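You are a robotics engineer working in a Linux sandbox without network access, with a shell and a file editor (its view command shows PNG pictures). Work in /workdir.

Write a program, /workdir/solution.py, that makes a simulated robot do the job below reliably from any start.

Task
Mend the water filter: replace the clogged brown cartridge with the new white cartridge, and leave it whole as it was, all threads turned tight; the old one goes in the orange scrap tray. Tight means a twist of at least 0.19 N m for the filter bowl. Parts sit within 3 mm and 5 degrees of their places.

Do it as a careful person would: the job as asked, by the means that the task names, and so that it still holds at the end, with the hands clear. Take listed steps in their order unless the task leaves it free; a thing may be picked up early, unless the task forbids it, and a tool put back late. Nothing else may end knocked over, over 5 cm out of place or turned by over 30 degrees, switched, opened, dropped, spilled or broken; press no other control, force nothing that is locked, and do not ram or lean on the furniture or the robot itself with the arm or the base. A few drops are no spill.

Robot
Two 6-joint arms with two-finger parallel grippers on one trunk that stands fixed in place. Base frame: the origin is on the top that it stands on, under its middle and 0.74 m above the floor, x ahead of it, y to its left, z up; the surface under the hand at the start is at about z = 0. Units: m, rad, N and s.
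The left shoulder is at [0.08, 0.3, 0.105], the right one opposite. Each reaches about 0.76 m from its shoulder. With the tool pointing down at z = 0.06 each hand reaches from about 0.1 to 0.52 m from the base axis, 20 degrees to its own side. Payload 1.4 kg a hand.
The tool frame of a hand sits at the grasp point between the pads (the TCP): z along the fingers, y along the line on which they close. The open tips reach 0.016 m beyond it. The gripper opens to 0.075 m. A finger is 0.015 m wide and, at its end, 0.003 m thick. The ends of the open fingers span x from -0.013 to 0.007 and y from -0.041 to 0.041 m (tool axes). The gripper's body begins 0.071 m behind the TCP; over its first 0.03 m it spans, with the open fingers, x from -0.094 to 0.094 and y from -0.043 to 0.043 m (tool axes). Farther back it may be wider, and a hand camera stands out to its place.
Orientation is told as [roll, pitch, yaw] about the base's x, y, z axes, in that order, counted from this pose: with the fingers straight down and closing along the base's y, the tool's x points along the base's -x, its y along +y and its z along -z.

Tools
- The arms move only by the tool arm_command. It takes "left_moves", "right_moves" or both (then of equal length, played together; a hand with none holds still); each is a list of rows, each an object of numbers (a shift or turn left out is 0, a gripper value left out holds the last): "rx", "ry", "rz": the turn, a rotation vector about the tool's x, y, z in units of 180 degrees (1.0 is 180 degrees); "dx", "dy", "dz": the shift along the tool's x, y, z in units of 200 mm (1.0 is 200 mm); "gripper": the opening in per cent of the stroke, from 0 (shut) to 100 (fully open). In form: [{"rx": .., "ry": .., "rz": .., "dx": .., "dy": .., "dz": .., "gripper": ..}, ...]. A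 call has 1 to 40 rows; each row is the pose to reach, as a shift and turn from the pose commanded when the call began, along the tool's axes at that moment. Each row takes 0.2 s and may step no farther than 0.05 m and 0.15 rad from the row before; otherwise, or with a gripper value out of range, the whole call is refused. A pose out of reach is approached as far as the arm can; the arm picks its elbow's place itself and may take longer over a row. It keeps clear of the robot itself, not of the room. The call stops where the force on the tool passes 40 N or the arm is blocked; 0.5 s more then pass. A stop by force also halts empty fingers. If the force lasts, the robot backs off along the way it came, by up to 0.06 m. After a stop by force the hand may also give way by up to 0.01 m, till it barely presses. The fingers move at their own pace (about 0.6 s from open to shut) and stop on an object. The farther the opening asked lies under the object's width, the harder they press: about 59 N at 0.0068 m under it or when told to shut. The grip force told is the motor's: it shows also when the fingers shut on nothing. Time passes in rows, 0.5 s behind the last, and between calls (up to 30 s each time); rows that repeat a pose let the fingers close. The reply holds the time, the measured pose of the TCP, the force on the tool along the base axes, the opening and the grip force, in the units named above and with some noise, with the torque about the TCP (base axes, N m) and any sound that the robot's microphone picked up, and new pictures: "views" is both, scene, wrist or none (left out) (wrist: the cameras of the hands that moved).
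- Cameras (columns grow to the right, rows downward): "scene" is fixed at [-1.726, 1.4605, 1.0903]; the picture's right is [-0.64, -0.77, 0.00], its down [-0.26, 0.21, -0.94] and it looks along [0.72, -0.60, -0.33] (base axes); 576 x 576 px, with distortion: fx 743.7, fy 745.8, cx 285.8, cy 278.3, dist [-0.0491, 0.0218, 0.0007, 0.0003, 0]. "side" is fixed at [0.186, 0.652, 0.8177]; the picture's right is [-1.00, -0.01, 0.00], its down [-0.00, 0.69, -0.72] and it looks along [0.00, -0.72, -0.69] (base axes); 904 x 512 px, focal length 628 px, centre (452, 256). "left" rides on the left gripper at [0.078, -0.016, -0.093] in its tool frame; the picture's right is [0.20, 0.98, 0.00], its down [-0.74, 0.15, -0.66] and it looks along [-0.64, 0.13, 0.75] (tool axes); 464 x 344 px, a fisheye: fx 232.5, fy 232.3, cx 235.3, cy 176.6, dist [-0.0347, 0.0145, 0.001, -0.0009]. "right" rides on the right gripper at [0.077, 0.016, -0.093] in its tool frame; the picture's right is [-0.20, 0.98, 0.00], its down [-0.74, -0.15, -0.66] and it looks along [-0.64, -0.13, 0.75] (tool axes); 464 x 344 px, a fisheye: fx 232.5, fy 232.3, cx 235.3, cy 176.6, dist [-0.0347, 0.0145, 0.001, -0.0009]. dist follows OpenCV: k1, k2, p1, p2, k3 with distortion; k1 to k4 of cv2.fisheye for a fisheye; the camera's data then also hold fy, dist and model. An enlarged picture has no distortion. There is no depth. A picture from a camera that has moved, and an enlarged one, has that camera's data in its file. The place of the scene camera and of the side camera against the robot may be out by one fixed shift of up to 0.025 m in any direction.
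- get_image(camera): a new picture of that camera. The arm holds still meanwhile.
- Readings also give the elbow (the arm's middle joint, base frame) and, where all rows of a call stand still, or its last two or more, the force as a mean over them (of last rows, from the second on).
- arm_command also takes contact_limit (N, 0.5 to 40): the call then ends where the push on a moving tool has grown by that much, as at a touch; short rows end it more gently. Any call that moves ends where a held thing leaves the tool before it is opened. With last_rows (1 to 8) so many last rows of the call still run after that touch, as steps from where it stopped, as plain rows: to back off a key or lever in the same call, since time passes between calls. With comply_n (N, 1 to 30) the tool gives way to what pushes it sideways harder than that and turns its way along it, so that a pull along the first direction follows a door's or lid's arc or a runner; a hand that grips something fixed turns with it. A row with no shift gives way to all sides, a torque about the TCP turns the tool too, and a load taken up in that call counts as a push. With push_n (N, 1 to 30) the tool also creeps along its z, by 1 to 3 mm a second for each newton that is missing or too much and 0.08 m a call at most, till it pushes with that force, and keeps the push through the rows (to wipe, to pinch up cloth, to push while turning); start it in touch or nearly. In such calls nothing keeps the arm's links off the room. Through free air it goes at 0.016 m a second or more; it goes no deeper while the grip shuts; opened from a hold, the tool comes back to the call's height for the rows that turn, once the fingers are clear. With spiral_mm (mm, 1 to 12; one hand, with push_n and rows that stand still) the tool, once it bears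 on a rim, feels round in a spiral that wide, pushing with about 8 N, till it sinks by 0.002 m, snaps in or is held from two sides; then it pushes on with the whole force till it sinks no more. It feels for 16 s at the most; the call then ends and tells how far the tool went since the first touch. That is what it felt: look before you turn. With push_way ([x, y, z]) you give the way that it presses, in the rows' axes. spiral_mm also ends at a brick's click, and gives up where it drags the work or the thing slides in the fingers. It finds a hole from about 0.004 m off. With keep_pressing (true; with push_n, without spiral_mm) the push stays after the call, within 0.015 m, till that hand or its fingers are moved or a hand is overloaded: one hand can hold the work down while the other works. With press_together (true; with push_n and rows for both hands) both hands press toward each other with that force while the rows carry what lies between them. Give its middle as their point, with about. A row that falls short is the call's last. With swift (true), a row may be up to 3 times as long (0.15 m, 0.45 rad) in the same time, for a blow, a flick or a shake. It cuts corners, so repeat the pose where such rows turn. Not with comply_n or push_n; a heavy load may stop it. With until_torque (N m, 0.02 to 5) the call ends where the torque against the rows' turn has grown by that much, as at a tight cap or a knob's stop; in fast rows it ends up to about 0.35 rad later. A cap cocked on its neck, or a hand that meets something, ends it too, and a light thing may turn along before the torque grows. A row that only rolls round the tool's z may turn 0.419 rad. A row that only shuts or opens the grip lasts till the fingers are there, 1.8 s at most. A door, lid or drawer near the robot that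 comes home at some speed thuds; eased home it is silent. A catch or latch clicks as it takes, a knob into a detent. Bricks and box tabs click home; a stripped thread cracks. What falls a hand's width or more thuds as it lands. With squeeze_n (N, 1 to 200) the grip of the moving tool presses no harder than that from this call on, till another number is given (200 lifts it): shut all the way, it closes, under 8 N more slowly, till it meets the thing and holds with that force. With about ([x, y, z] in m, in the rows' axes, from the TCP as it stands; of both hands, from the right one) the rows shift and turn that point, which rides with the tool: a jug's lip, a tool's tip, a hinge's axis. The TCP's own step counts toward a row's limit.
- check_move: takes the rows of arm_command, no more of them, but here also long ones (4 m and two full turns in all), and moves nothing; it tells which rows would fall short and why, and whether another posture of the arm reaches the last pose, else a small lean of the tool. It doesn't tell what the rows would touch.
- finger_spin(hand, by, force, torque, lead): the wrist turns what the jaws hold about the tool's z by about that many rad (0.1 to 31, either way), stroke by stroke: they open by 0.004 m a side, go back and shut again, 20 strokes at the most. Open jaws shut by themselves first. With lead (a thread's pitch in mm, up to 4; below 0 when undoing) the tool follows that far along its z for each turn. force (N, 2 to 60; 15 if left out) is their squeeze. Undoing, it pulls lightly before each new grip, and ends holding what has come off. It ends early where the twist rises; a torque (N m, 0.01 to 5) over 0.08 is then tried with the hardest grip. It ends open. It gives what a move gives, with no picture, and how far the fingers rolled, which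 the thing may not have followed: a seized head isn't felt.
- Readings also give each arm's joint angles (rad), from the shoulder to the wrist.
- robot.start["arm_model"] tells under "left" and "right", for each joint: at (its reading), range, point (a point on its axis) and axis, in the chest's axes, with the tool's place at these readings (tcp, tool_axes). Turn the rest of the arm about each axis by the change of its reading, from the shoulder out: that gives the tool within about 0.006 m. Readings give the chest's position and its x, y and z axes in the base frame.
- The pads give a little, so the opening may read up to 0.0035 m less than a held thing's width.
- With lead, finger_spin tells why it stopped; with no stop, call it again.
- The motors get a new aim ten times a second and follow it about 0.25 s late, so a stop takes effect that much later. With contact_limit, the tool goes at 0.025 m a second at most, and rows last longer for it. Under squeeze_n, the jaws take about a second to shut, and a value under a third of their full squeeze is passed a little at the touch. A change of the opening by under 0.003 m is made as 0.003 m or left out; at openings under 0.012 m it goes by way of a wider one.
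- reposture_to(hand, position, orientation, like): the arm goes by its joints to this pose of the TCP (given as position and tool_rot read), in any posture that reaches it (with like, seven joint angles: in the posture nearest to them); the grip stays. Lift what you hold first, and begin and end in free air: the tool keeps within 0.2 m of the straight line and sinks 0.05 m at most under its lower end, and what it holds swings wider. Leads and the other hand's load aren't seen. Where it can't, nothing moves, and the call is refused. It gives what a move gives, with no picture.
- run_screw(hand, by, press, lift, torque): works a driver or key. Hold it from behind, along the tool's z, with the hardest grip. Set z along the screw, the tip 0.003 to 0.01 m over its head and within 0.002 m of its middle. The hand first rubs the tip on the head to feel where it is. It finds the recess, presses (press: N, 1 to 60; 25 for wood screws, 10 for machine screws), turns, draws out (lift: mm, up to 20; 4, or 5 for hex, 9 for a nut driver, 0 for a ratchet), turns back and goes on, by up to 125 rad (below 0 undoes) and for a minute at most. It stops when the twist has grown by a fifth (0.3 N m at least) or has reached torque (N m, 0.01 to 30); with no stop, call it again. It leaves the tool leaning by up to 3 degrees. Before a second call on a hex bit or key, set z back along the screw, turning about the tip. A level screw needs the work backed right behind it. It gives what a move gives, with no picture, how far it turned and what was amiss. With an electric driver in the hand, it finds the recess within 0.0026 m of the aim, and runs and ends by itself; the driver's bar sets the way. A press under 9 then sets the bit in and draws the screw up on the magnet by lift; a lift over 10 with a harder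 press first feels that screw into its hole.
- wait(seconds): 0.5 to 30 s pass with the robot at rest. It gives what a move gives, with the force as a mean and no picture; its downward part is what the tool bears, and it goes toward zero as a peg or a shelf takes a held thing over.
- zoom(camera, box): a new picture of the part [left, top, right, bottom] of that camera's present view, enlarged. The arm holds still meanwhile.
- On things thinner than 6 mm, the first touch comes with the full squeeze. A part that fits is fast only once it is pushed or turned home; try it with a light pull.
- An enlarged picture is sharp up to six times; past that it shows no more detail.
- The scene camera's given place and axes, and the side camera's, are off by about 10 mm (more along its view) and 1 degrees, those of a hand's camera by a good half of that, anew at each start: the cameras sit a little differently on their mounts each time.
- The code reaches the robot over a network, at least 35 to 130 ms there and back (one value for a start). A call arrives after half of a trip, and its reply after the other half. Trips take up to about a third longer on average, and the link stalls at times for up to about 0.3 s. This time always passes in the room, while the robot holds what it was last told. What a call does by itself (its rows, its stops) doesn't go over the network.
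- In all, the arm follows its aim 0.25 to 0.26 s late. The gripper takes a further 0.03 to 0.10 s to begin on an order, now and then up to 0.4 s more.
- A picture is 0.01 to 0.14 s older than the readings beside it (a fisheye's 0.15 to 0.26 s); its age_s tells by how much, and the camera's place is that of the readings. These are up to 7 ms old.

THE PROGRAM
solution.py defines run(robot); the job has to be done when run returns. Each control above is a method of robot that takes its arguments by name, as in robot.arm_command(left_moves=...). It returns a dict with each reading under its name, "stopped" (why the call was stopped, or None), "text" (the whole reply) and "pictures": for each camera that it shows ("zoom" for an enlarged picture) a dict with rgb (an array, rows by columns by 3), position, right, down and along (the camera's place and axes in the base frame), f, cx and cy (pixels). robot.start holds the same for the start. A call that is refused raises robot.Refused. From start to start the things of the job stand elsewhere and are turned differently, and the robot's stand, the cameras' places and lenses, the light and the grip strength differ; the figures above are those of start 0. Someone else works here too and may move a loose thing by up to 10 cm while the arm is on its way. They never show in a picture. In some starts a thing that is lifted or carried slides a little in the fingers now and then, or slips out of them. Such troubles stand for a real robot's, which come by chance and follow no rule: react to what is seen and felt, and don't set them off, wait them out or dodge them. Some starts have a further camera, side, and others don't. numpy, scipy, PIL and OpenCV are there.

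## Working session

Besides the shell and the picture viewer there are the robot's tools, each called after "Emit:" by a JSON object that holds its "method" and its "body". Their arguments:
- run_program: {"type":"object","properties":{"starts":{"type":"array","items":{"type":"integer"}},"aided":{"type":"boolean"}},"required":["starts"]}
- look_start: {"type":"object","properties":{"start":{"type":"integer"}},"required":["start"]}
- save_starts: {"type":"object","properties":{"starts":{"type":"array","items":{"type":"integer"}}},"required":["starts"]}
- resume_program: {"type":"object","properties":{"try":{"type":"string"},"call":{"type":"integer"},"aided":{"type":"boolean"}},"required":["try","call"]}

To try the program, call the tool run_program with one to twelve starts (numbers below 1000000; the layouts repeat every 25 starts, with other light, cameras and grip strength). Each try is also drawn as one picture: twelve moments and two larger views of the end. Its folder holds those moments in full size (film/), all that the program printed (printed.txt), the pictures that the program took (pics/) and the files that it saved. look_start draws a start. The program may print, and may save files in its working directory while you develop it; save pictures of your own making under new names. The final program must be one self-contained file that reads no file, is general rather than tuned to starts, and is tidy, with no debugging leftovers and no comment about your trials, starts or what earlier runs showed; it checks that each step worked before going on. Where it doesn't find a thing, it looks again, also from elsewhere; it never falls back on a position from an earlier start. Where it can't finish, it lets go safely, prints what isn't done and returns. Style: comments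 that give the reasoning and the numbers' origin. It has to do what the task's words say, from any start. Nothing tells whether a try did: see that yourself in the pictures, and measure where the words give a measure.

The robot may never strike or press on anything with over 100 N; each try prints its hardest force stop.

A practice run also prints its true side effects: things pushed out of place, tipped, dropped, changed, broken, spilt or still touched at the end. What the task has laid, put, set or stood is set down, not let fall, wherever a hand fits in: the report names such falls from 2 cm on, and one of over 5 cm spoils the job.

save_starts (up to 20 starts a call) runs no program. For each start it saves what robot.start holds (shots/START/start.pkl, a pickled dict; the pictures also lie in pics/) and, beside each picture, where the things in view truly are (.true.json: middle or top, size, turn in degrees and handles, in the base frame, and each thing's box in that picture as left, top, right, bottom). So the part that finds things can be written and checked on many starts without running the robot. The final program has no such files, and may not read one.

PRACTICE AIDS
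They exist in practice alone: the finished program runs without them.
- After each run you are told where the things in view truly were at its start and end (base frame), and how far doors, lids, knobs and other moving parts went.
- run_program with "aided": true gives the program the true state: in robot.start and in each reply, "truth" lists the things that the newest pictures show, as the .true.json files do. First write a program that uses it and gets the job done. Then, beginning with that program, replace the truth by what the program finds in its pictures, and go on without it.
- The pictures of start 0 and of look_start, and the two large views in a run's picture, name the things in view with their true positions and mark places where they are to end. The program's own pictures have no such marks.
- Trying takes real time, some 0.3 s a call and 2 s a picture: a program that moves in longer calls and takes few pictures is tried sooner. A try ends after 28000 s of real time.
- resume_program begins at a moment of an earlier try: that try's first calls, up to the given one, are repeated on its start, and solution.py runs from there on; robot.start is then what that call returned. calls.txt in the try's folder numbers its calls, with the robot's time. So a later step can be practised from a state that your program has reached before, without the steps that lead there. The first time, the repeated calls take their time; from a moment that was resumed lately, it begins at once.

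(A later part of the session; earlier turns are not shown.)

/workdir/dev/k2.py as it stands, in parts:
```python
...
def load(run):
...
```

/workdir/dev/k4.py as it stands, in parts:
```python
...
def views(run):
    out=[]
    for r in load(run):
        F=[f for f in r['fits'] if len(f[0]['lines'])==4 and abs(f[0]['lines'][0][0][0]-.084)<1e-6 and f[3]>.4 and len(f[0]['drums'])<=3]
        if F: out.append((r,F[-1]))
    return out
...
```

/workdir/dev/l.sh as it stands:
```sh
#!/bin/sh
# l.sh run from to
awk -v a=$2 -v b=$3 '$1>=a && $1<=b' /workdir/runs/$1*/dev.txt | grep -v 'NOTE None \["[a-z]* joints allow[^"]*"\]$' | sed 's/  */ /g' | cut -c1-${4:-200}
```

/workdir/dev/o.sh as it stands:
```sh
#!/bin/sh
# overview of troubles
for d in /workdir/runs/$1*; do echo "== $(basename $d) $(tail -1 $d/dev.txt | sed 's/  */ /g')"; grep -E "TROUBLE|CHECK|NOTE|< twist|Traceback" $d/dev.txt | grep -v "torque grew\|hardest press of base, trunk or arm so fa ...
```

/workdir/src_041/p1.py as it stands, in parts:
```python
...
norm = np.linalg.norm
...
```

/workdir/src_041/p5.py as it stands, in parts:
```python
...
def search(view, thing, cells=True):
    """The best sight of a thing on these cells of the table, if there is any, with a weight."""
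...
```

```bash
cd /workdir; cat > dev/q10.py <<'E'
# how the offsets of the stack's parts from the base axis develop
import pickle,glob,sys,re,numpy as np
sys.path.insert(0,'/workdir')
for d in sorted(sum((glob.glob(f'/workdir/runs/{r}*') for r in sys.argv[1:]),[])):
    V=pickle.load(open(d+'/views.pkl','rb')); last=None; c=None
    ev={int(l.split()[0]):re.sub(' +',' ',l).split(' ',3)[-1].strip()[:40] for l in open(d+'/dev.txt') if re.search(r'> (take|stack|tighten|unscrew|withdraw|seat)|OFFSET',l)}
    print('==',d[14:]); k=sorted(ev)
    for r in V:
        T=[t for t in r['truth'] or [] if 'centre' in t]
        if not T: continue
        if c is None:
            b=[t for t in T if 'bowl' in t['name']]
            if not b: continue
            c=np.array(b[0]['centre'])
        P=sorted([t for t in T if np.linalg.norm(np.array(t['centre'])[:2]-c[:2])<.02],key=lambda t:t['centre'][2])
        s=' '.join('%s(%d,%d,%d)'%(t['name'][:3],*np.round((np.array(t['centre'])-c*[1,1,0])*1000)) for t in P)
        if s!=last and any('white' in t['name'] for t in P): print(r['n'],ev[max(x for x in k if x<=r['n'])],'|',s)
        last=s
E
python3 dev/q10.py 041_start178 041_start184 | cut -c1-200
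```

```text
== 041_start178
522 > stack left filter -0.1322 | whi(2,0,102) mes(1,-1,119)
524 > stack left filter -0.1322 | whi(-3,1,103) mes(-4,0,120)
526 > stack left filter -0.1322 | whi(1,0,80) mes(0,-1,98)
528 > seat left filter 0.0420 | whi(1,0,70) mes(0,-1,88)
530 > withdraw left | whi(1,0,58) mes(1,-1,76)
534 > take resin cartridge res+upp+car+str r | whi(1,0,58) mes(0,-1,76)
555 > stack right filter 1.5304 | whi(1,0,58) mes(0,-1,76) res(-10,-7,131) mes(-10,-7,149) car(-11,-7,166) top(-11,-5,184)
557 > stack right filter 1.5304 | whi(1,0,58) mes(0,-1,76) res(0,0,134) mes(0,-1,152) car(0,-1,169) top(0,0,187)
559 > stack right filter 1.5304 | whi(1,0,58) mes(0,-1,76) res(2,0,114) mes(3,-1,131) car(3,-1,149) top(3,0,167)
561 > stack right filter 1.5304 | whi(1,0,58) mes(0,-1,76) res(2,1,103) mes(3,0,121) car(3,0,138) top(3,0,156)
563 > stack right filter 1.5304 | whi(1,0,58) mes(0,-1,76) res(2,1,101) mes(3,0,118) car(3,0,136) top(3,1,154)
565 > seat right filter 0.0770 | whi(1,0,58) mes(0,-1,76) res(0,0,104) mes(1,0,121) car(1,-1,139) top(1,0,157)
567 > withdraw right | whi(0,1,58) mes(-1,0,76) res(-1,1,93) mes(0,0,111) car(0,-1,128) top(0,0,146)
600 > stack right filter 1.5196 | whi(0,1,58) mes(-1,0,76) res(-1,1,93) mes(0,0,111) car(0,-1,128) top(0,0,146) fil(-6,-1,247)
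602 > stack right filter 1.5196 | whi(0,1,58) mes(-1,0,76) res(-1,1,93) mes(0,0,111) car(0,-1,128) top(0,0,146) fil(-3,-1,248)
604 > stack right filter 1.5196 | whi(0,1,58) mes(-1,0,76) res(-1,1,93) mes(0,0,111) car(0,-1,128) top(0,0,146) fil(0,3,252)
606 > stack right filter 1.5196 | whi(0,1,58) mes(-1,0,76) res(-1,1,93) mes(0,0,111) car(0,-1,128) top(0,0,146) fil(1,-1,222)
608 > stack right filter 1.5196 | whi(0,1,58) mes(-1,0,76) res(-1,1,93) mes(0,0,111) car(0,-1,128) top(0,0,146) fil(1,1,231)
610 > stack right filter 1.5196 | whi(0,1,58) mes(-1,0,76) res(-1,1,93) mes(0,0,111) car(0,-1,128) top(0,0,146) fil(0,0,222)
612 > stack right filter 1.5196 | whi(0,1,58) mes(-1,0,76) res(-1,1,93) mes(0,0,111) car(0,-1,128) top(0,0,146) fil(0,1,230)
614 > stack right filter 1.5196 | whi(-1,0,58) mes(-1,-1,76) res(-1,-2,93) mes(-1,-3,111) car(-1,-3,128) top(-1,-3,146) fil(-1,-1,203)
616 > stack right filter 1.5196 | whi(-1,0,58) mes(-1,-1,76) res(-1,-2,93) mes(-1,-3,111) car(-1,-3,128) top(-1,-3,146) fil(-1,-2,181)
618 > stack right filter 1.5196 | whi(-1,0,58) mes(-1,-1,76) res(-1,-2,93) mes(-1,-3,111) car(-1,-3,128) top(-1,-3,146) fil(2,-2,161)
620 > stack right filter 1.5196 | whi(-1,0,58) mes(-1,-1,76) res(-1,-2,93) mes(-1,-3,111) car(-1,-3,128) top(-1,-3,146) fil(2,-3,158)
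622 > stack right filter 1.5196 | whi(-1,0,58) mes(-1,-1,76) res(-1,-2,93) mes(-1,-3,111) car(-1,-3,128) top(-1,-3,146) fil(-1,-3,158)
624 > stack right filter 1.5196 | whi(-1,-1,58) mes(-1,-1,76) res(-1,-1,93) mes(0,-2,111) car(0,-3,128) fil(-1,-2,137) top(0,-2,146)
626 > seat right filter 0.0405 | whi(-1,-1,58) mes(-1,-1,76) res(-1,-1,93) mes(0,-2,111) fil(0,-1,126) car(0,-3,128) top(0,-2,146)
628 > withdraw right | whi(-1,-1,58) mes(-1,-1,76) res(-1,-1,93) mes(0,-2,111) fil(0,0,113) car(0,-3,128) top(0,-2,146)
685 > tighten | whi(-1,-1,58) mes(-1,-1,76) res(-1,-1,93) mes(0,-2,111) fil(0,0,112) car(0,-3,128) top(0,-2,146)
713 > tighten | whi(-1,-1,58) mes(-1,-1,76) res(-1,-1,93) mes(0,-2,111) fil(0,0,111) car(0,-3,128) top(0,-2,146)
749 > tighten | whi(-1,-1,58) mes(-1,-1,76) res(-1,-1,93) fil(0,0,110) mes(0,-2,111) car(0,-3,128) top(0,-2,146)
779 > tighten | whi(-1,-1,58) mes(-1,-1,76) res(-1,-1,93) fil(0,0,109) mes(0,-2,111) car(0,-3,128) top(0,-2,146)
815 > tighten | whi(-1,-1,58) mes(-1,-1,76) res(-1,-1,93) fil(0,0,108) mes(0,-2,111) car(0,-3,128) top(0,-2,146)
850 > tighten | whi(-1,-1,58) mes(-1,-1,76) res(-1,-1,93) fil(0,0,107) mes(0,-2,111) car(0,-3,128) top(0,-2,146)
== 041_start184
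585 > stack left filter -1.4105 | whi(1,4,106) mes(0,4,124)
587 > stack left filter -1.4105 | whi(-2,4,86) mes(-3,4,104)
589 > stack left filter -1.4105 | whi(1,2,85) mes(0,3,102)
591 > seat left filter 0.0420 | whi(-1,2,75) mes(-1,3,93)
593 > withdraw left | whi(0,2,61) mes(0,2,79)
597 > take resin cartridge res+upp+car+str r | whi(0,0,58) mes(-1,0,76)
632 > stack right filter 1.5413 | whi(0,0,58) mes(-1,0,76) res(1,-18,118) mes(2,-18,136) car(2,-17,153) top(2,-16,171)
634 > stack right filter 1.5413 | whi(0,0,58) mes(-1,0,76) res(2,-1,134) mes(2,-2,152) car(3,-1,169) top(2,0,187)
636 > stack right filter 1.5413 | whi(0,0,58) mes(-1,0,76) res(-2,-2,132) mes(-2,-2,150) car(-2,-1,167) top(-2,1,185)
638 > stack right filter 1.5413 | whi(0,0,58) mes(-1,0,76) res(-2,1,134) mes(-1,0,152) car(-1,1,169) top(-1,2,187)
640 > stack right filter 1.5413 | whi(0,0,58) mes(-1,0,76) res(1,1,114) mes(1,1,131) car(1,1,149) top(1,2,167)
642 > stack right filter 1.5413 | whi(0,0,58) mes(-1,0,76) res(0,1,102) mes(1,1,120) car(1,1,137) top(1,2,155)
644 > stack right filter 1.5413 | whi(0,0,58) mes(-1,0,76) res(0,1,104) mes(0,0,122) car(1,1,139) top(0,2,157)
646 > seat right filter 0.0770 | whi(0,0,58) mes(-1,0,76) res(-1,-1,104) mes(-1,-1,122) car(0,-1,139) top(-1,-1,157)
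648 > withdraw right | whi(0,1,58) mes(-1,0,76) res(-1,1,94) mes(-1,0,111) car(0,0,129) top(-1,0,147)
652 > take bowl bow right h0.058/t52 0.6599 | whi(0,1,58) mes(-1,0,76) res(-1,1,93) mes(0,0,111) car(0,0,128) top(0,0,146)
679 > stack right filter 1.7031 | whi(0,1,58) mes(-1,0,76) res(-1,1,93) mes(0,0,111) car(0,0,128) top(0,0,146) fil(3,1,257)
681 > stack right filter 1.7031 | whi(0,1,58) mes(-1,0,76) res(-1,1,93) mes(0,0,111) car(0,0,128) top(0,0,146) fil(-1,-1,242)
683 > stack right filter 1.7031 | whi(0,1,58) mes(-1,0,76) res(-1,1,93) mes(0,0,111) car(0,0,128) top(0,0,146) fil(0,4,251)
685 > stack right filter 1.7031 | whi(0,1,58) mes(-1,0,76) res(-1,1,93) mes(0,0,111) car(0,0,128) top(0,0,146) fil(0,8,228)
687 > stack right filter 1.7031 | whi(0,1,58) mes(-1,0,76) res(-1,1,93) mes(0,0,111) car(0,0,128) top(0,0,146) fil(-1,1,229)
689 > stack right filter 1.7031 | whi(0,1,58) mes(-1,0,76) res(-1,1,93) mes(0,0,111) car(0,0,128) top(0,0,146) fil(1,2,206)
691 > stack right filter 1.7031 | whi(0,1,58) mes(-1,0,76) res(-1,1,93) mes(0,0,111) car(0,0,128) top(0,0,146) fil(1,1,183)
693 > stack right filter 1.7031 | whi(0,1,58) mes(-1,0,76) res(-1,1,93) mes(0,0,111) car(0,0,128) top(0,0,146) fil(0,0,183)
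695 > stack right filter 1.7031 | whi(0,1,58) mes(-1,0,76) res(-1,1,93) mes(0,0,111) car(0,0,128) top(0,0,146) fil(0,1,186)
697 > stack right filter 1.7031 | whi(0,1,58) mes(-1,0,76) res(-1,1,93) mes(0,0,111) car(0,0,128) top(0,0,146) fil(0,-1,186)
699 > stack right filter 1.7031 | whi(0,1,58) mes(-1,0,76) res(-1,1,93) mes(0,0,111) car(0,0,128) top(0,0,146) fil(0,-2,183)
701 > stack right filter 1.7031 | whi(0,-1,58) mes(-1,-1,76) res(-1,-2,93) mes(0,-3,111) car(0,-3,128) top(0,-3,146) fil(-2,-2,158)
703 > stack right filter 1.7031 | whi(0,-1,58) mes(-1,-1,76) res(-1,-2,93) mes(0,-3,111) car(0,-3,128) fil(1,-3,132) top(0,-2,146)
705 > stack right filter 1.7031 | whi(0,-1,58) mes(-1,-1,76) res(-1,-2,93) mes(0,-3,111) car(0,-3,128) fil(1,-3,131) top(0,-2,146)
707 > stack right filter 1.7031 | whi(0,-1,58) mes(-1,-1,76) res(-1,-2,93) mes(0,-3,111) fil(1,-3,125) car(0,-3,128) top(0,-2,146)
709 > seat right filter 0.0405 | whi(0,-1,58) mes(-1,-1,76) res(-1,-2,93) mes(0,-3,111) fil(0,-2,125) car(0,-3,128) top(0,-2,146)
711 > withdraw right | whi(0,-1,58) mes(-1,-1,76) res(-1,-2,93) mes(0,-3,111) fil(0,0,113) car(0,-3,128) top(0,-2,146)
763 > tighten | whi(0,-1,58) mes(-1,-1,76) res(-1,-2,93) mes(0,-3,111) fil(0,0,112) car(0,-3,128) top(0,-2,146)
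793 > tighten | whi(0,-1,58) mes(-1,-1,76) res(-1,-2,93) mes(0,-3,111) fil(0,0,111) car(0,-3,128) top(0,-2,146)
821 > tighten | whi(0,-1,58) mes(-1,-1,76) res(-1,-2,93) fil(0,0,110) mes(0,-3,111) car(0,-3,128) top(0,-2,146)
849 > tighten | whi(0,-1,58) mes(-1,-1,76) res(-1,-2,93) fil(0,0,109) mes(0,-3,111) car(0,-3,128) top(0,-2,146)
877 > tighten | whi(0,-1,58) mes(-1,-1,76) res(-1,-2,93) fil(0,0,108) mes(0,-3,111) car(0,-3,128) top(0,-2,146)
909 > tighten | whi(0,-1,58) mes(-1,-1,76) res(-1,-2,93) fil(0,0,107) mes(0,-3,111) car(0,-3,128) top(0,-2,146)
```

Emit:
{"method": "run_program", "body": {"starts": [200,201,202,204,206,208,210,212,214,217,218,220], "aided": true}}

```text
start 200: the program ran to its end; ended at 1060 s after 888 calls; force stops 0; side effects: none; picture: runs/042_start200/film.png
truly, at the start (base frame, m): white cartridge middle [0.204, -0.325, 0.016], turned 175.0 degrees; mesh screen middle [0.165, -0.17, 0.076], turned -90.0 degrees; resin cartridge middle [0.165, -0.17, 0.093], turned -90.0 degrees; mesh screen middle [0.165, -0.17, 0.111], turned -90.0 degrees; carbon cartridge middle [0.165, -0.17, 0.128], turned -90.0 degrees; top strainer middle [0.165, -0.17, 0.146], turned -90.0 degrees; filter bowl middle [0.165, -0.17, 0.107], turned -90.0 degrees; clogged brown cartridge middle [0.165, -0.17, 0.058], turned -90.0 degrees; orange scrap tray top [0.141, -0.47, 0.004], turned -70.0 degrees; filter leaflet middle [0.425, -0.291, 0.133], turned -81.0 degrees; orange scrap tray middle [0.141, -0.47, 0.014], turned -70.0 degrees
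truly, at the end (base frame, m): white cartridge middle [0.165, -0.17, 0.058], turned 176.0 degrees; mesh screen middle [0.166, -0.17, 0.076], turned 174.0 degrees; resin cartridge middle [0.165, -0.171, 0.093], turned -89.0 degrees; mesh screen middle [0.165, -0.171, 0.111], turned -89.0 degrees; carbon cartridge middle [0.166, -0.171, 0.128], turned -89.0 degrees; top strainer middle [0.166, -0.171, 0.146], turned -89.0 degrees; filter bowl middle [0.165, -0.17, 0.107], turned -63.0 degrees; clogged brown cartridge middle [0.14, -0.471, 0.02], turned -13.0 degrees; orange scrap tray top [0.141, -0.47, 0.004], turned -70.0 degrees; filter leaflet middle [0.425, -0.291, 0.133], turned -81.0 degrees; orange scrap tray middle [0.141, -0.47, 0.014], turned -70.0 degrees
The filter is whole and tight. The brown cartridge is in the tray.

start 201: the program ran to its end; ended at 1173 s after 905 calls; force stops 0; side effects: none; picture: runs/042_start201/film.png
truly, at the start (base frame, m): white cartridge middle [0.218, -0.14, 0.016], turned -98.0 degrees; mesh screen middle [0.4, -0.279, 0.076], turned 135.0 degrees; resin cartridge middle [0.4, -0.279, 0.093], turned 135.0 degrees; mesh screen middle [0.4, -0.279, 0.111], turned 135.0 degrees; carbon cartridge middle [0.4, -0.279, 0.128], turned 135.0 degrees; top strainer middle [0.4, -0.279, 0.146], turned 135.0 degrees; filter bowl middle [0.4, -0.279, 0.107], turned 135.0 degrees; clogged brown cartridge middle [0.4, -0.279, 0.058], turned 135.0 degrees; orange scrap tray top [0.38, -0.028, 0.004], turned -41.0 degrees; filter leaflet middle [0.243, -0.589, 0.133], turned 131.0 degrees; orange scrap tray middle [0.38, -0.028, 0.014], turned -41.0 degrees
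truly, at the end (base frame, m): white cartridge middle [0.171, 0.026, 0.016], turned -37.0 degrees; mesh screen middle [0.171, 0.027, 0.034], turned -102.0 degrees; resin cartridge middle [0.498, -0.545, 0.016], turned 98.0 degrees; mesh screen middle [0.498, -0.545, 0.034], turned 98.0 degrees; carbon cartridge middle [0.499, -0.545, 0.051], turned 98.0 degrees; top strainer middle [0.499, -0.545, 0.069], turned 98.0 degrees; filter bowl middle [0.574, -0.424, 0.073], turned -107.0 degrees; clogged brown cartridge middle [0.376, -0.027, 0.02], turned 166.0 degrees; orange scrap tray top [0.38, -0.028, 0.004], turned -41.0 degrees; filter leaflet middle [0.243, -0.589, 0.133], turned 131.0 degrees
Planning anew: the white cartridge was lost from sight.
Planning anew: the white cartridge was lost from sight.
Planning anew: the white cartridge was lost from sight.
Planning anew: the white cartridge was lost from sight.
Planning anew: the white cartridge was lost from sight.
Planning anew: the white cartridge was lost from sight.
Planning anew: the white cartridge was lost from sight.
Planning anew: the white cartridge was lost from sight.
Planning anew: the white cartridge isn't in sight.
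Planning anew: the white cartridge was lost from sight.
Planning anew: the white cartridge was lost from sight.
Planning anew: the white cartridge was lost from sight.
Planning anew: the white cartridge was lost from sight.
Trying again: the left hand was stopped: out of reach.
Trying again: the left hand was stopped: out of reach.
Planning anew: the white cartridge was lost from sight.
Planning anew: the white cartridge was lost from sight.
Planning anew: the white cartridge isn't in sight.
Trying again: the white cartridge is nowhere to be seen.
Trying again: the white cartridge is nowhere to be seen.
Trying again: the white cartridge is nowhere to be seen.
Not done, since the white cartridge is nowhere to be seen: the filter lacks the white cartridge, lower mesh, resin cartridge, upper mesh, carbon cartridge, strainer, bowl.

start 202: the program ran to its end; ended at 814 s after 616 calls; force stops 0; side effects: none; picture: runs/042_start202/film.png
truly, at the start (base frame, m): white cartridge middle [0.351, -0.107, 0.016], turned -36.0 degrees; mesh screen middle [0.4, -0.279, 0.076], turned 135.0 degrees; resin cartridge middle [0.4, -0.279, 0.093], turned 135.0 degrees; mesh screen middle [0.4, -0.279, 0.111], turned 135.0 degrees; carbon cartridge middle [0.4, -0.279, 0.128], turned 135.0 degrees; top strainer middle [0.4, -0.279, 0.146], turned 135.0 degrees; filter bowl middle [0.4, -0.279, 0.107], turned 135.0 degrees; clogged brown cartridge middle [0.4, -0.279, 0.058], turned 135.0 degrees; orange scrap tray top [0.161, -0.018, 0.004], turned 130.0 degrees; filter leaflet middle [0.307, -0.521, 0.133], turned 154.0 degrees; orange scrap tray middle [0.161, -0.018, 0.014], turned 130.0 degrees
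truly, at the end (base frame, m): white cartridge middle [0.4, -0.279, 0.058], turned -68.0 degrees; mesh screen middle [0.4, -0.279, 0.076], turned 130.0 degrees; resin cartridge middle [0.4, -0.279, 0.093], turned 138.0 degrees; mesh screen middle [0.4, -0.279, 0.111], turned 138.0 degrees; carbon cartridge middle [0.401, -0.278, 0.128], turned 139.0 degrees; top strainer middle [0.401, -0.278, 0.146], turned 139.0 degrees; filter bowl middle [0.4, -0.279, 0.107], turned -93.0 degrees; clogged brown cartridge middle [0.164, -0.022, 0.02], turned 151.0 degrees; orange scrap tray top [0.161, -0.018, 0.004], turned 130.0 degrees; filter leaflet middle [0.307, -0.52, 0.133], turned 154.0 degrees
Planning anew: the scrap tray stands 0.028 m from where it was seen.
The filter is whole and tight. The brown cartridge is in the tray.

start 204: the program ran to its end; ended at 965 s after 795 calls; force stops 0; side effects: none; picture: runs/042_start204/film.png
truly, at the start (base frame, m): white cartridge middle [0.139, -0.047, 0.016], turned 175.0 degrees; mesh screen middle [0.165, 0.13, 0.076], turned -90.0 degrees; resin cartridge middle [0.165, 0.13, 0.093], turned -90.0 degrees; mesh screen middle [0.165, 0.13, 0.111], turned -90.0 degrees; carbon cartridge middle [0.165, 0.13, 0.128], turned -90.0 degrees; top strainer middle [0.165, 0.13, 0.146], turned -90.0 degrees; filter bowl middle [0.165, 0.13, 0.107], turned -90.0 degrees; clogged brown cartridge middle [0.165, 0.13, 0.058], turned -90.0 degrees; orange scrap tray top [0.274, -0.156, 0.004], turned -119.0 degrees; filter leaflet middle [0.489, 0.22, 0.133], turned -89.0 degrees; orange scrap tray middle [0.274, -0.156, 0.014], turned -119.0 degrees
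truly, at the end (base frame, m): white cartridge middle [0.165, 0.129, 0.058], turned -170.0 degrees; mesh screen middle [0.165, 0.129, 0.076], turned -94.0 degrees; resin cartridge middle [0.165, 0.13, 0.093], turned -92.0 degrees; mesh screen middle [0.165, 0.13, 0.111], turned -92.0 degrees; carbon cartridge middle [0.165, 0.13, 0.128], turned -92.0 degrees; top strainer middle [0.165, 0.13, 0.146], turned -92.0 degrees; filter bowl middle [0.165, 0.13, 0.107], turned -74.0 degrees; clogged brown cartridge middle [0.275, -0.154, 0.02], turned 63.0 degrees; orange scrap tray top [0.274, -0.156, 0.004], turned -119.0 degrees; filter leaflet middle [0.489, 0.22, 0.133], turned -89.0 degrees; orange scrap tray middle [0.274, -0.156, 0.014], turned -119.0 degrees
The filter is whole and tight. The brown cartridge is in the tray.

start 206: the program ran to its end; ended at 796 s after 585 calls; force stops 0; side effects: none; picture: runs/042_start206/film.png
truly, at the start (base frame, m): white cartridge middle [0.07, -0.084, 0.016], turned 20.0 degrees; mesh screen middle [0.165, 0.03, 0.076], turned -90.0 degrees; resin cartridge middle [0.165, 0.03, 0.093], turned -90.0 degrees; mesh screen middle [0.165, 0.03, 0.111], turned -90.0 degrees; carbon cartridge middle [0.165, 0.03, 0.128], turned -90.0 degrees; top strainer middle [0.165, 0.03, 0.146], turned -90.0 degrees; filter bowl middle [0.165, 0.03, 0.107], turned -90.0 degrees; clogged brown cartridge middle [0.165, 0.03, 0.058], turned -90.0 degrees; orange scrap tray middle [0.249, -0.182, 0.014], turned 90.0 degrees; filter leaflet middle [0.503, -0.001, 0.133], turned -94.0 degrees
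truly, at the end (base frame, m): 
The filter is whole and tight. The brown cartridge is in the tray.

start 208: the program ran to its end; ended at 966 s after 766 calls; force stops 0; side effects: none; picture: runs/042_start208/film.png
truly, at the start (base frame, m): white cartridge middle [0.151, -0.113, 0.016], turned -131.0 degrees; mesh screen middle [0.165, 0.13, 0.076], turned -90.0 degrees; resin cartridge middle [0.165, 0.13, 0.093], turned -90.0 degrees; mesh screen middle [0.165, 0.13, 0.111], turned -90.0 degrees; carbon cartridge middle [0.165, 0.13, 0.128], turned -90.0 degrees; top strainer middle [0.165, 0.13, 0.146], turned -90.0 degrees; filter bowl middle [0.165, 0.13, 0.107], turned -90.0 degrees; clogged brown cartridge middle [0.165, 0.13, 0.058], turned -90.0 degrees; orange scrap tray top [0.282, -0.196, 0.004], turned -75.0 degrees; filter leaflet middle [0.463, 0.232, 0.133], turned -85.0 degrees; orange scrap tray middle [0.282, -0.196, 0.014], turned -75.0 degrees
truly, at the end (base frame, m): white cartridge middle [0.164, 0.13, 0.058], turned -93.0 degrees; mesh screen middle [0.165, 0.129, 0.076], turned -73.0 degrees; resin cartridge middle [0.164, 0.13, 0.093], turned -90.0 degrees; mesh screen middle [0.164, 0.13, 0.111], turned -90.0 degrees; carbon cartridge middle [0.164, 0.13, 0.128], turned -90.0 degrees; top strainer middle [0.164, 0.13, 0.146], turned -90.0 degrees; filter bowl middle [0.165, 0.13, 0.107], turned 22.0 degrees; clogged brown cartridge middle [0.284, -0.194, 0.02], turned 58.0 degrees; orange scrap tray top [0.282, -0.196, 0.004], turned -75.0 degrees; filter leaflet middle [0.463, 0.232, 0.133], turned -85.0 degrees; orange scrap tray middle [0.282, -0.196, 0.014], turned -75.0 degrees
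Planning anew: the white cartridge stands 0.033 m from where it was seen.
The filter is whole and tight. The brown cartridge is in the tray.

start 210: the program ran to its end; ended at 932 s after 717 calls; force stops 0; side effects: none; picture: runs/042_start210/film.png
truly, at the start (base frame, m): white cartridge middle [0.133, -0.06, 0.016], turned 57.0 degrees; mesh screen middle [0.165, 0.13, 0.076], turned -90.0 degrees; resin cartridge middle [0.165, 0.13, 0.093], turned -90.0 degrees; mesh screen middle [0.165, 0.13, 0.111], turned -90.0 degrees; carbon cartridge middle [0.165, 0.13, 0.128], turned -90.0 degrees; top strainer middle [0.165, 0.13, 0.146], turned -90.0 degrees; filter bowl middle [0.165, 0.13, 0.107], turned -90.0 degrees; clogged brown cartridge middle [0.165, 0.13, 0.058], turned -90.0 degrees; orange scrap tray top [0.203, -0.193, 0.004], turned -99.0 degrees; orange scrap tray middle [0.203, -0.193, 0.014], turned -99.0 degrees; filter leaflet middle [0.419, 0.067, 0.133], turned -85.0 degrees
truly, at the end (base frame, m): 
The filter is whole and tight. The brown cartridge is in the tray.

start 212: the program ran to its end; ended at 847 s after 610 calls; force stops 0; side effects: none; picture: runs/042_start212/film.png
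truly, at the start (base frame, m): white cartridge middle [0.097, -0.019, 0.016], turned 41.0 degrees; mesh screen middle [0.165, 0.13, 0.076], turned -90.0 degrees; resin cartridge middle [0.165, 0.13, 0.093], turned -90.0 degrees; mesh screen middle [0.165, 0.13, 0.111], turned -90.0 degrees; carbon cartridge middle [0.165, 0.13, 0.128], turned -90.0 degrees; top strainer middle [0.165, 0.13, 0.146], turned -90.0 degrees; filter bowl middle [0.165, 0.13, 0.107], turned -90.0 degrees; clogged brown cartridge middle [0.165, 0.13, 0.058], turned -90.0 degrees; orange scrap tray top [0.289, -0.13, 0.004], turned -75.0 degrees; filter leaflet middle [0.511, 0.112, 0.133], turned -90.0 degrees; orange scrap tray middle [0.289, -0.13, 0.014], turned -75.0 degrees
truly, at the end (base frame, m): white cartridge middle [0.165, 0.129, 0.058], turned 175.0 degrees; mesh screen middle [0.165, 0.129, 0.076], turned 119.0 degrees; resin cartridge middle [0.165, 0.128, 0.093], turned -90.0 degrees; mesh screen middle [0.165, 0.128, 0.111], turned -90.0 degrees; carbon cartridge middle [0.165, 0.127, 0.128], turned -90.0 degrees; top strainer middle [0.165, 0.127, 0.146], turned -90.0 degrees; filter bowl middle [0.165, 0.13, 0.107], turned 11.0 degrees; clogged brown cartridge middle [0.288, -0.131, 0.02], turned 66.0 degrees; orange scrap tray top [0.289, -0.13, 0.004], turned -75.0 degrees
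The filter is whole and tight. The brown cartridge is in the tray.

start 214: the program ran to its end; ended at 1151 s after 876 calls; force stops 0; side effects: none; picture: runs/042_start214/film.png
truly, at the start (base frame, m): white cartridge middle [0.233, -0.359, 0.016], turned 84.0 degrees; mesh screen middle [0.165, -0.17, 0.076], turned -90.0 degrees; resin cartridge middle [0.165, -0.17, 0.093], turned -90.0 degrees; mesh screen middle [0.165, -0.17, 0.111], turned -90.0 degrees; carbon cartridge middle [0.165, -0.17, 0.128], turned -90.0 degrees; top strainer middle [0.165, -0.17, 0.146], turned -90.0 degrees; filter bowl middle [0.165, -0.17, 0.107], turned -90.0 degrees; clogged brown cartridge middle [0.165, -0.17, 0.058], turned -90.0 degrees; orange scrap tray top [0.083, -0.521, 0.004], turned -91.0 degrees; filter leaflet middle [0.42, -0.194, 0.133], turned -78.0 degrees; orange scrap tray middle [0.083, -0.521, 0.014], turned -91.0 degrees
truly, at the end (base frame, m): 
The filter is whole and tight. The brown cartridge is in the tray.

start 217: the program ran to its end; ended at 1078 s after 810 calls; force stops 1, the hardest at 40 N; side effects: none; picture: runs/042_start217/film.png
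truly, at the start (base frame, m): white cartridge middle [0.018, -0.152, 0.016], turned 46.0 degrees; mesh screen middle [0.165, -0.07, 0.076], turned -90.0 degrees; resin cartridge middle [0.165, -0.07, 0.093], turned -90.0 degrees; mesh screen middle [0.165, -0.07, 0.111], turned -90.0 degrees; carbon cartridge middle [0.165, -0.07, 0.128], turned -90.0 degrees; top strainer middle [0.165, -0.07, 0.146], turned -90.0 degrees; filter bowl middle [0.165, -0.07, 0.107], turned -90.0 degrees; clogged brown cartridge middle [0.165, -0.07, 0.058], turned -90.0 degrees; orange scrap tray top [0.287, -0.374, 0.004], turned -82.0 degrees; orange scrap tray middle [0.287, -0.374, 0.014], turned -82.0 degrees; filter leaflet middle [0.401, -0.07, 0.133], turned -86.0 degrees
truly, at the end (base frame, m): white cartridge middle [0.165, -0.07, 0.058], turned 34.0 degrees; mesh screen middle [0.165, -0.069, 0.076], turned -79.0 degrees; resin cartridge middle [0.165, -0.07, 0.093], turned -89.0 degrees; mesh screen middle [0.165, -0.07, 0.111], turned -89.0 degrees; carbon cartridge middle [0.165, -0.07, 0.128], turned -88.0 degrees; top strainer middle [0.165, -0.07, 0.146], turned -88.0 degrees; filter bowl middle [0.165, -0.07, 0.107], turned -38.0 degrees; clogged brown cartridge middle [0.288, -0.376, 0.02], turned -14.0 degrees; orange scrap tray top [0.287, -0.374, 0.004], turned -82.0 degrees; orange scrap tray middle [0.287, -0.374, 0.014], turned -82.0 degrees
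Planning anew: the scrap tray stands 0.028 m from where it was seen.
The filter is whole and tight. The brown cartridge is in the tray.

start 218: the program ran to its end; ended at 1087 s after 852 calls; force stops 0; side effects: none; picture: runs/042_start218/film.png
truly, at the start (base frame, m): white cartridge middle [0.0, -0.151, 0.016], turned 143.0 degrees; mesh screen middle [0.165, 0.03, 0.076], turned -90.0 degrees; resin cartridge middle [0.165, 0.03, 0.093], turned -90.0 degrees; mesh screen middle [0.165, 0.03, 0.111], turned -90.0 degrees; carbon cartridge middle [0.165, 0.03, 0.128], turned -90.0 degrees; top strainer middle [0.165, 0.03, 0.146], turned -90.0 degrees; filter bowl middle [0.165, 0.03, 0.107], turned -90.0 degrees; clogged brown cartridge middle [0.165, 0.03, 0.058], turned -90.0 degrees; orange scrap tray top [0.259, -0.26, 0.004], turned -57.0 degrees; orange scrap tray middle [0.259, -0.26, 0.014], turned -57.0 degrees; filter leaflet middle [0.424, 0.112, 0.133], turned -74.0 degrees
truly, at the end (base frame, m): white cartridge middle [0.164, 0.03, 0.058], turned 168.0 degrees; mesh screen middle [0.165, 0.03, 0.076], turned -23.0 degrees; resin cartridge middle [0.164, 0.03, 0.093], turned -89.0 degrees; mesh screen middle [0.164, 0.03, 0.111], turned -89.0 degrees; carbon cartridge middle [0.164, 0.031, 0.128], turned -90.0 degrees; top strainer middle [0.164, 0.031, 0.146], turned -90.0 degrees; filter bowl middle [0.165, 0.03, 0.107], turned -71.0 degrees; clogged brown cartridge middle [0.26, -0.261, 0.02], turned 32.0 degrees; orange scrap tray top [0.259, -0.26, 0.004], turned -57.0 degrees; orange scrap tray middle [0.259, -0.26, 0.014], turned -57.0 degrees; filter leaflet middle [0.424, 0.112, 0.133], turned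 -74.0 degrees
The filter is whole and tight. The brown cartridge is in the tray.

start 220: the program ran to its end; ended at 1000 s after 791 calls; force stops 0; side effects: none; picture: runs/042_start220/film.png
truly, at the start (base frame, m): white cartridge middle [0.07, 0.098, 0.016], turned -46.0 degrees; mesh screen middle [0.165, 0.23, 0.076], turned -90.0 degrees; resin cartridge middle [0.165, 0.229, 0.093], turned -91.0 degrees; mesh screen middle [0.166, 0.229, 0.111], turned -91.0 degrees; carbon cartridge middle [0.166, 0.228, 0.128], turned -94.0 degrees; top strainer middle [0.166, 0.229, 0.146], turned -93.0 degrees; filter bowl middle [0.165, 0.23, 0.107], turned -87.0 degrees; clogged brown cartridge middle [0.165, 0.23, 0.058], turned -90.0 degrees; orange scrap tray top [0.224, -0.088, 0.004], turned -78.0 degrees; filter leaflet middle [0.408, 0.329, 0.133], turned -88.0 degrees; orange scrap tray middle [0.224, -0.088, 0.014], turned -78.0 degrees
truly, at the end (base frame, m): white cartridge middle [0.165, 0.23, 0.058], turned 69.0 degrees; mesh screen middle [0.166, 0.23, 0.076], turned -104.0 degrees; resin cartridge middle [0.166, 0.231, 0.093], turned -97.0 degrees; mesh screen middle [0.167, 0.23, 0.111], turned -97.0 degrees; carbon cartridge middle [0.167, 0.229, 0.128], turned -100.0 degrees; top strainer middle [0.167, 0.23, 0.146], turned -100.0 degrees; filter bowl middle [0.165, 0.23, 0.107], turned -69.0 degrees; clogged brown cartridge middle [0.226, -0.086, 0.02], turned 131.0 degrees; orange scrap tray top [0.224, -0.088, 0.004], turned -78.0 degrees; filter leaflet middle [0.408, 0.329, 0.133], turned -88.0 degrees
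The filter is whole and tight. The brown cartridge is in the tray.
```

```bash
cd /workdir; grep -E "STEP|TROUBLE|> (take|set_aside|stack|scrap|seek|pull)" runs/042_start201/dev.txt | sed 's/  */ /g' | uniq | cut -c1-110 | awk '!/STEP/' | head -70; sh dev/o.sh 042_start217 260
```

```text
 150 256.9 > take filter bow right h0.070/t37 0.0533
 187 284.6 > set_aside right
 213 308.4 > take filter res+upp+car+str right h0.016/t30 0.0612
 235 327.7 > set_aside right
 261 352.1 > take filter bro+low right h0.033/t10 0.0667
 283 369.6 > pull_apart right
 314 401.3 > scrap left -0.7740
 333 426.7 > stack right white cartridge 0.7493
 357 454.7 > take white cartridge whi+low right h0.033/t10 0.7570
 369 464.4 > stack right white cartridge 0.7506
 374 467.3 ! TROUBLE the white cartridge was lost from sight
 374 467.3 > stack right white cartridge 0.7433
 379 470.2 ! TROUBLE the white cartridge was lost from sight
 379 470.2 > stack right white cartridge 0.7380
 384 473.1 ! TROUBLE the white cartridge was lost from sight
 384 473.1 > stack right white cartridge 0.7199
 389 475.7 ! TROUBLE the white cartridge was lost from sight
 389 475.7 > stack right white cartridge 0.7042
 394 478.6 ! TROUBLE the white cartridge was lost from sight
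 394 478.6 > stack right white cartridge 0.8588
 399 481.6 ! TROUBLE the white cartridge was lost from sight
 399 481.6 > stack right white cartridge 0.8534
 404 484.6 ! TROUBLE the white cartridge was lost from sight
 404 484.6 > stack right white cartridge 0.8523
 409 487.9 ! TROUBLE the white cartridge was lost from sight
 409 487.9 > set_aside right
 423 500.0 > take white cartridge whi right h0.012/t25 0.8517
 427 503.6 ! TROUBLE the white cartridge isn't in sight
 427 503.6 > seek white cartridge
 449 539.2 > take lower mesh low left h0.008/t10 -1.5653
 467 559.7 > stack left white cartridge -1.4013
 472 562.7 ! TROUBLE the white cartridge was lost from sight
 472 562.7 > stack left white cartridge -1.3999
 477 565.8 ! TROUBLE the white cartridge was lost from sight
 477 565.8 > stack left white cartridge -1.3741
 482 568.7 ! TROUBLE the white cartridge was lost from sight
 482 568.7 > stack left white cartridge -1.3677
 487 571.8 ! TROUBLE the white cartridge was lost from sight
 487 571.8 > stack left white cartridge -1.3547
 491 574.6 ! TROUBLE the left hand was stopped: out of reach
 491 574.6 > stack left white cartridge -1.3478
 495 577.1 ! TROUBLE the left hand was stopped: out of reach
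 495 577.1 > set_aside left
 510 591.6 > take lower mesh low right h0.008/t10 1.1586
 530 616.6 > stack right white cartridge 0.4703
 537 622.0 ! TROUBLE the white cartridge was lost from sight
 537 622.0 > stack right white cartridge 0.5881
 542 625.1 ! TROUBLE the white cartridge was lost from sight
 542 625.1 > stack right white cartridge 0.8739
 545 626.7 ! TROUBLE the white cartridge isn't in sight
 545 626.7 > seek white cartridge
 631 759.8 ! TROUBLE the white cartridge is nowhere to be seen
 631 759.8 > seek white cartridge
 717 890.0 ! TROUBLE the white cartridge is nowhere to be seen
 717 890.0 > seek white cartridge
 803 1020.1 ! TROUBLE the white cartridge is nowhere to be seen
 803 1020.1 > seek white cartridge
 889 1150.5 ! TROUBLE the white cartridge is nowhere to be seen
 889 1150.5 > set_aside right
== 042_start217  810 1077.5 END real 1707 cpu 55
 227 341.9 NOTE stopped in row 2 (left hand): the force on the tool passed its limit at 40 N (the readings are from after the stop); the commanded pose is now the measured one ['stopped in row 2 (left hand): the force on the tool passed its limit at 40 N (the 
 426 572.1 ! TROUBLE the scrap tray stands 0.028 m from where it was seen
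 805 1066.9 < twist 0.4207
```

```bash
cd /workdir; sh dev/l.sh 042_start201 333 376 230 | sed -E 's/LOOK (.) .*(whit\([^)]*\)).*(mesh\((1|2)[0-9][0-9] [^)]*\)).*/LOOK \1 \2 \3/' | cut -c1-150 | grep -v "fit_widely"
```

```text
 333 426.7 . l n8 p [375.1 -13.5 92.4] aim-p [-2.5 -0.4 4.7] [-0.3 0.3 -0.3] F [ 0. -0.8 -2. ] T [-30.0 -50.0 0.0] gap 65.5 Y-107/73
 333 426.7 > recover
 333 426.7 STEP ['bas', 'whi', 'bow', 'res+upp+car+str'] [None, 'low']
 333 426.7 > stack right white cartridge 0.7493
 335 433.9 . l n26 p [319.7 449.2 325.9] aim-p [0.1 0.8 4.1] [0.2 -0.6 0.9] F [ 0.1 -0.7 -2. ] T [10.0 0.0 -50.0] gap 65.5 Y-107/73
 337 438.4 . r n19 p [223.0 -146.6 89.4] aim-p [0.0 -0.4 -0.9] [-0.6 -0.3 -0.4] F [-0.1 0.2 1.5] T [10.0 40.0 -20.0] gap 54.0 Y-107/73
 338 438.4 LOOK r whit(218 -140 16 t0) mesh(219 -140 81 t1)
 338 438.4 fit 0.81 L0.22 at [225.0 -145.8 70.8] moved [-0.0 0.1 0.0] lean [1.7 2.9] <- fit
 338 438.4 fit 0.80 L0.22 at [224.9 -145.8 70.9] moved [-0.1 0.1 0.1] lean [1.7 3.0] <- fit
 338 438.4 > centre right white cartridge 0.0700 0.0030
 338 438.4 > centre right white cartridge 0.0460 0.0020
 339 439.8 . r n4 p [221.5 -147.1 61.7] aim-p [1.6 -0.4 0.2] [-0.0 -0.7 -0.9] F [ 3.1 1.9 -0.6] T [-10.0 110.0 50.0] gap 54.0 Y-107/73
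 340 439.8 LOOK r whit(218 -140 16 t0) mesh(218 -140 53 t1)
 340 439.8 fit 0.84 L0.22 at [224.2 -146.0 43.3] moved [-0.1 -0.0 -0.1] lean [0.2 2.6] <- fit
 340 439.8 fit 0.84 L0.22 at [224.1 -146.0 43.4] moved [-0.1 -0.1 -0.0] lean [0.3 2.7] <- fit
 340 439.8 fit 0.64 L0.18 at [225.2 -146.4 -0.5] moved [1.5 2.9 1.8] lean [0.0 2.5] <- follow
 340 439.8 > centre right white cartridge 0.0370 0.0010
 341 440.9 . r n2 p [221.8 -145.9 54.8] aim-p [2.7 0.2 -1.3] [-0.2 -0.6 -0.6] F [0.7 0.5 1.5] T [10.0 30.0 40.0] gap 54.0 Y-107/73
 342 440.9 LOOK r whit(218 -140 16 t0) mesh(218 -139 46 t1)
 342 440.9 fit 0.78 L0.22 at [224.5 -145.2 36.7] moved [-0.1 -0.1 0.1] lean [0.1 2.4] <- fit
 342 440.9 fit 0.77 L0.22 at [224.5 -145.2 36.7] moved [-0.1 -0.1 0.1] lean [0.1 2.4] <- fit
 342 440.9 fit 0.69 L0.17 at [224.8 -146.8 0.4] moved [-0.4 -0.4 0.9] lean [0.3 2.5] <- follow
 342 440.9 > seat right white cartridge 0.0250 
 343 443.2 . r n8 p [222.9 -146.3 43.5] aim-p [1.8 -0.1 -2.7] [0.2 -0.1 0.4] F [0.7 2.5 9.9] T [10.0 -10.0 -80.0] gap 54.0 Y-107/73
 343 443.2 > press right 
 344 444.4 . r n1 g0 200 p [222.9 -146.3 43.5] aim-p [1.8 -0.1 -2.7] [0.2 -0.1 0.4] F [-2.6 -0.7 7.2] T [20.0 -30.0 -50.0] gap 54.0 Y-107/73
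 345 445.2 . r n1 p [222.9 -146.5 42.5] aim-p [1.8 0.0 -3.2] [0.2 -0.2 0.4] F [-1.2 0.4 9.5] T [-30.0 20.0 -40.0] gap 54.0 Y-107/73
 346 446.0 . r n1 p [222.8 -146.5 42.1] aim-p [1.9 -0.1 -4.3] [0.2 -0.2 0.4] F [ 0.4 1.6 14.9] T [20.0 40.0 -70.0] gap 54.0 Y-107/73
 347 446.7 . r n1 p [222.6 -146.3 41.6] aim-p [2.1 -0.3 -5.3] [0.2 -0.2 0.3] F [ 0.2 1.2 22.5] T [100.0 130.0 -50.0] gap 54.0 Y-107/73
 348 447.5 . r n1 p [222.6 -146.7 40.4] aim-p [2.1 0.0 -5.6] [0.3 -0.4 0.3] F [ 0.3 0.3 23.9] T [230.0 130.0 -50.0] gap 54.0 Y-107/73
 349 448.2 . r n1 p [221.9 -147.3 39.2] aim-p [2.8 0.5 -5.9] [0.4 -0.6 0.2] F [-0.3 0.2 25.3] T [250.0 150.0 -30.0] gap 54.0 Y-107/73
 350 449.0 . r n1 p [221.0 -147.7 37.9] aim-p [3.7 0.9 -6.1] [0.5 -0.8 0.1] F [-0.5 -1. 25.6] T [270.0 160.0 10.0] gap 54.0 Y-107/73
 351 449.7 . r n1 p [220.8 -148.1 37.4] aim-p [3.9 1.2 -7.1] [0.5 -0.8 0.2] F [ 0.7 -0.2 27.3] T [320.0 110.0 -50.0] gap 54.0 Y-107/73
 352 450.5 . r n1 p [220.6 -148.1 37.4] aim-p [4.1 1.2 -8.6] [0.5 -0.8 0.2] F [-0.9 -0.1 31.4] T [110.0 -20.0 -40.0] gap 54.0 Y-107/73
 353 451.2 . r n1 p [222.0 -145.7 41.1] aim-p [-1.4 -2.4 -3.7] [-0.6 0.5 -0.1] F [ 0.1 -3.3 16.9] T [400.0 -10.0 20.0] gap 54.0 Y-107/73
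 353 451.2 OFFSET [-1.0 0.9 -2.6]
 353 451.2 > withdraw right
 354 452.0 . r n1 p [222.1 -145.0 41.9] aim-p [-0.1 -0.7 -0.8] [0.0 0.2 -0.2] F [ 0.4 -1.3 2.2] T [70.0 70.0 10.0] gap 54.0 Y-107/73
 355 452.9 . r n1 g100 200 p [221.2 -145.2 41.3] aim-p [0.8 -0.5 -0.2] [0.1 0.1 -0.4] F [1.7 0.7 0.8] T [-40.0 10.0 30.0] gap 75.0 Y-107/73
 356 454.7 . r n6 p [217.1 -148.8 81.7] aim-p [-1.2 -0.3 1.9] [-0.1 0.5 -0.4] F [-1. -1.7 -1.4] T [0.0 0.0 20.0] gap 75.0 Y-107/73
 357 454.7 LOOK r whit(219 -140 16 t0) mesh(219 -139 34 t0)
 357 454.7 > recover
 357 454.7 STEP ['bas', 'whi+low', 'bow', 'res+upp+car+str'] [None, None]
 357 454.7 > take white cartridge whi+low right h0.033/t10 0.7570
 358 455.6 . r n1 g100 200 p [216.7 -149.5 82.1] aim-p [-0.8 0.4 1.5] [0.0 0.3 -0.3] F [-0.3 -1.3 -2.4] T [-40.0 -40.0 20.0] gap 75.0 Y-107/73
 360 456.7 . r n2 p [219.9 -149.4 84.0] aim-p [0.7 1.2 0.1] [0.7 -0.2 0.5] F [1.7 3. 0.6] T [-20.0 -10.0 -50.0] gap 75.0 Y-107/73
 361 456.7 LOOK r whit(219 -140 16 t0) mesh(219 -139 34 t0)
 361 456.7 > close_in right white cartridge 0.0416
 362 458.1 . r n4 p [223.4 -148.7 60.8] aim-p [0.4 1.8 -1.6] [0.3 -0.0 0.4] F [-0.8 0.8 1.9] T [-60.0 -10.0 -50.0] gap 75.0 Y-107/73
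 363 458.1 LOOK r whit(219 -140 16 t0) mesh(219 -139 34 t0)
 363 458.1 fit 0.73 L0.37 at [224.1 -146.2 -2.1] moved [-0.0 0.9 0.2] lean [1.6 1.9] <- follow
 364 459.6 . r n4 p [224.0 -144.3 40.6] aim-p [1.9 -0.1 -1.2] [0.1 -0.5 -0.4] F [-1. -1.8 0.2] T [0.0 30.0 60.0] gap 75.0 Y-107/73
 365 459.6 LOOK r whit(219 -140 16 t0) mesh(219 -139 34 t0)
 365 459.6 fit 0.81 L0.37 at [223.8 -145.5 -1.2] moved [-0.3 0.7 0.9] lean [1.6 2.4] <- follow
 366 461.2 . r n1 g0 30 p [224.6 -144.3 39.7] aim-p [1.3 -0.1 -0.3] [-0.1 -0.4 -0.3] F [0.8 0.9 1.4] T [10.0 30.0 -10.0] gap 54.0 Y-107/73
 367 461.2 LOOK r whit(219 -140 16 t0) mesh(219 -139 34 t0)
 367 461.2 fit 0.79 L0.30 at [224.0 -146.0 -0.7] moved [0.2 -0.5 0.5] lean [1.9 2.5] <- follow
 368 464.4 . r n13 p [225.8 -141.7 84.9] aim-p [0.1 -1.7 1.3] [-0.5 -0.0 -0.6] F [ 0.5 -1.1 -2.4] T [10.0 30.0 20.0] gap 54.0 Y-107/73
 369 464.4 LOOK r whit(220 -137 61 t0) mesh(220 -137 78 t0)
 369 464.4 > parting white cartridge whi+low 
 369 464.4 fit 0.25 L0.37 at [227.2 -143.6 1.5] moved [3.2 2.4 2.2] lean [2.2 2.8] <- fit
 369 464.4 fit 0.74 L0.30 at [225.1 -143.3 44.4] moved [0.1 0.1 0.1] lean [1.7 2.4] <- fit
 369 464.4 fit 0.92 L0.21 at [225.9 -142.2 69.3] moved [0.1 0.1 0.1] lean [1.7 2.3] <- fit
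 369 464.4 fit 0.42 L0.19 at [229.9 -139.9 -0.7] moved [5.8 6.1 -0.1] lean [3.9 2.5] <- fit
 369 464.4 < parting low
 369 464.4 > recover
 369 464.4 STEP ['bas', 'whi', 'bow', 'res+upp+car+str'] [None, 'low']
 369 464.4 > stack right white cartridge 0.7506
 371 465.6 . r n2 p [227.8 -141.0 85.2] aim-p [1.7 -0.5 0.5] [-0.0 -0.0 -0.0] F [-2.4 -3. -2.3] T [30.0 20.0 -10.0] gap 54.0 Y-107/73
 372 465.6 LOOK r whit(221 -136 61 t0) mesh(222 -135 79 t0)
 372 465.6 fit 0.92 L0.21 at [228.0 -141.4 69.8] moved [0.1 0.2 0.1] lean [1.7 2.3] <- fit
 372 465.6 fit 0.91 L0.21 at [228.1 -141.3 69.7] moved [0.2 0.2 0.1] lean [1.6 2.2] <- fit
 372 465.6 > centre right white cartridge 0.0700 0.0030
 373 467.3 . r n4 p [238.0 -133.1 108.0] aim-p [-0.6 -1.1 -0.1] [0.1 0.5 0.4] F [-1.8 -1.1 -2.3] T [-10.0 -40.0 -20.0] gap 54.0 Y-107/73
 374 467.3 LOOK r whit(231 -127 84 t3) mesh(232 -127 102 t3)
 374 467.3 fit 0.85 L0.21 at [238.0 -132.8 92.4] moved [0.0 -0.0 -0.1] lean [1.9 -0.4] <- fit
 374 467.3 fit 0.88 L0.21 at [238.0 -132.8 92.4] moved [0.0 -0.0 -0.1] lean [1.9 -0.4] <- fit
 374 467.3 fit 0.27 L0.19 at [242.2 -128.8 26.3] moved [6.2 3.5 3.9] lean [2.0 -0.5] <- follow
 374 467.3 fit 0.39 L0.19 at [239.7 -130.6 33.6] moved [3.7 1.7 11.3] lean [2.4 -0.1] <- follow
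 374 467.3 ! TROUBLE the white cartridge was lost from sight
 374 467.3 ! TROUBLE the white cartridge was lost from sight
 374 467.3 > recover
 374 467.3 STEP ['bas', 'whi', 'bow', 'res+upp+car+str'] [None, 'low']
 374 467.3 > stack right white cartridge 0.7433
 376 468.6 . r n3 p [238.1 -132.4 87.6] aim-p [2.9 -0.9 -1.9] [-0.0 -0.6 -0.4] F [-0.4 -0.2 0.4] T [-20.0 40.0 10.0] gap 54.0 Y-107/73
```

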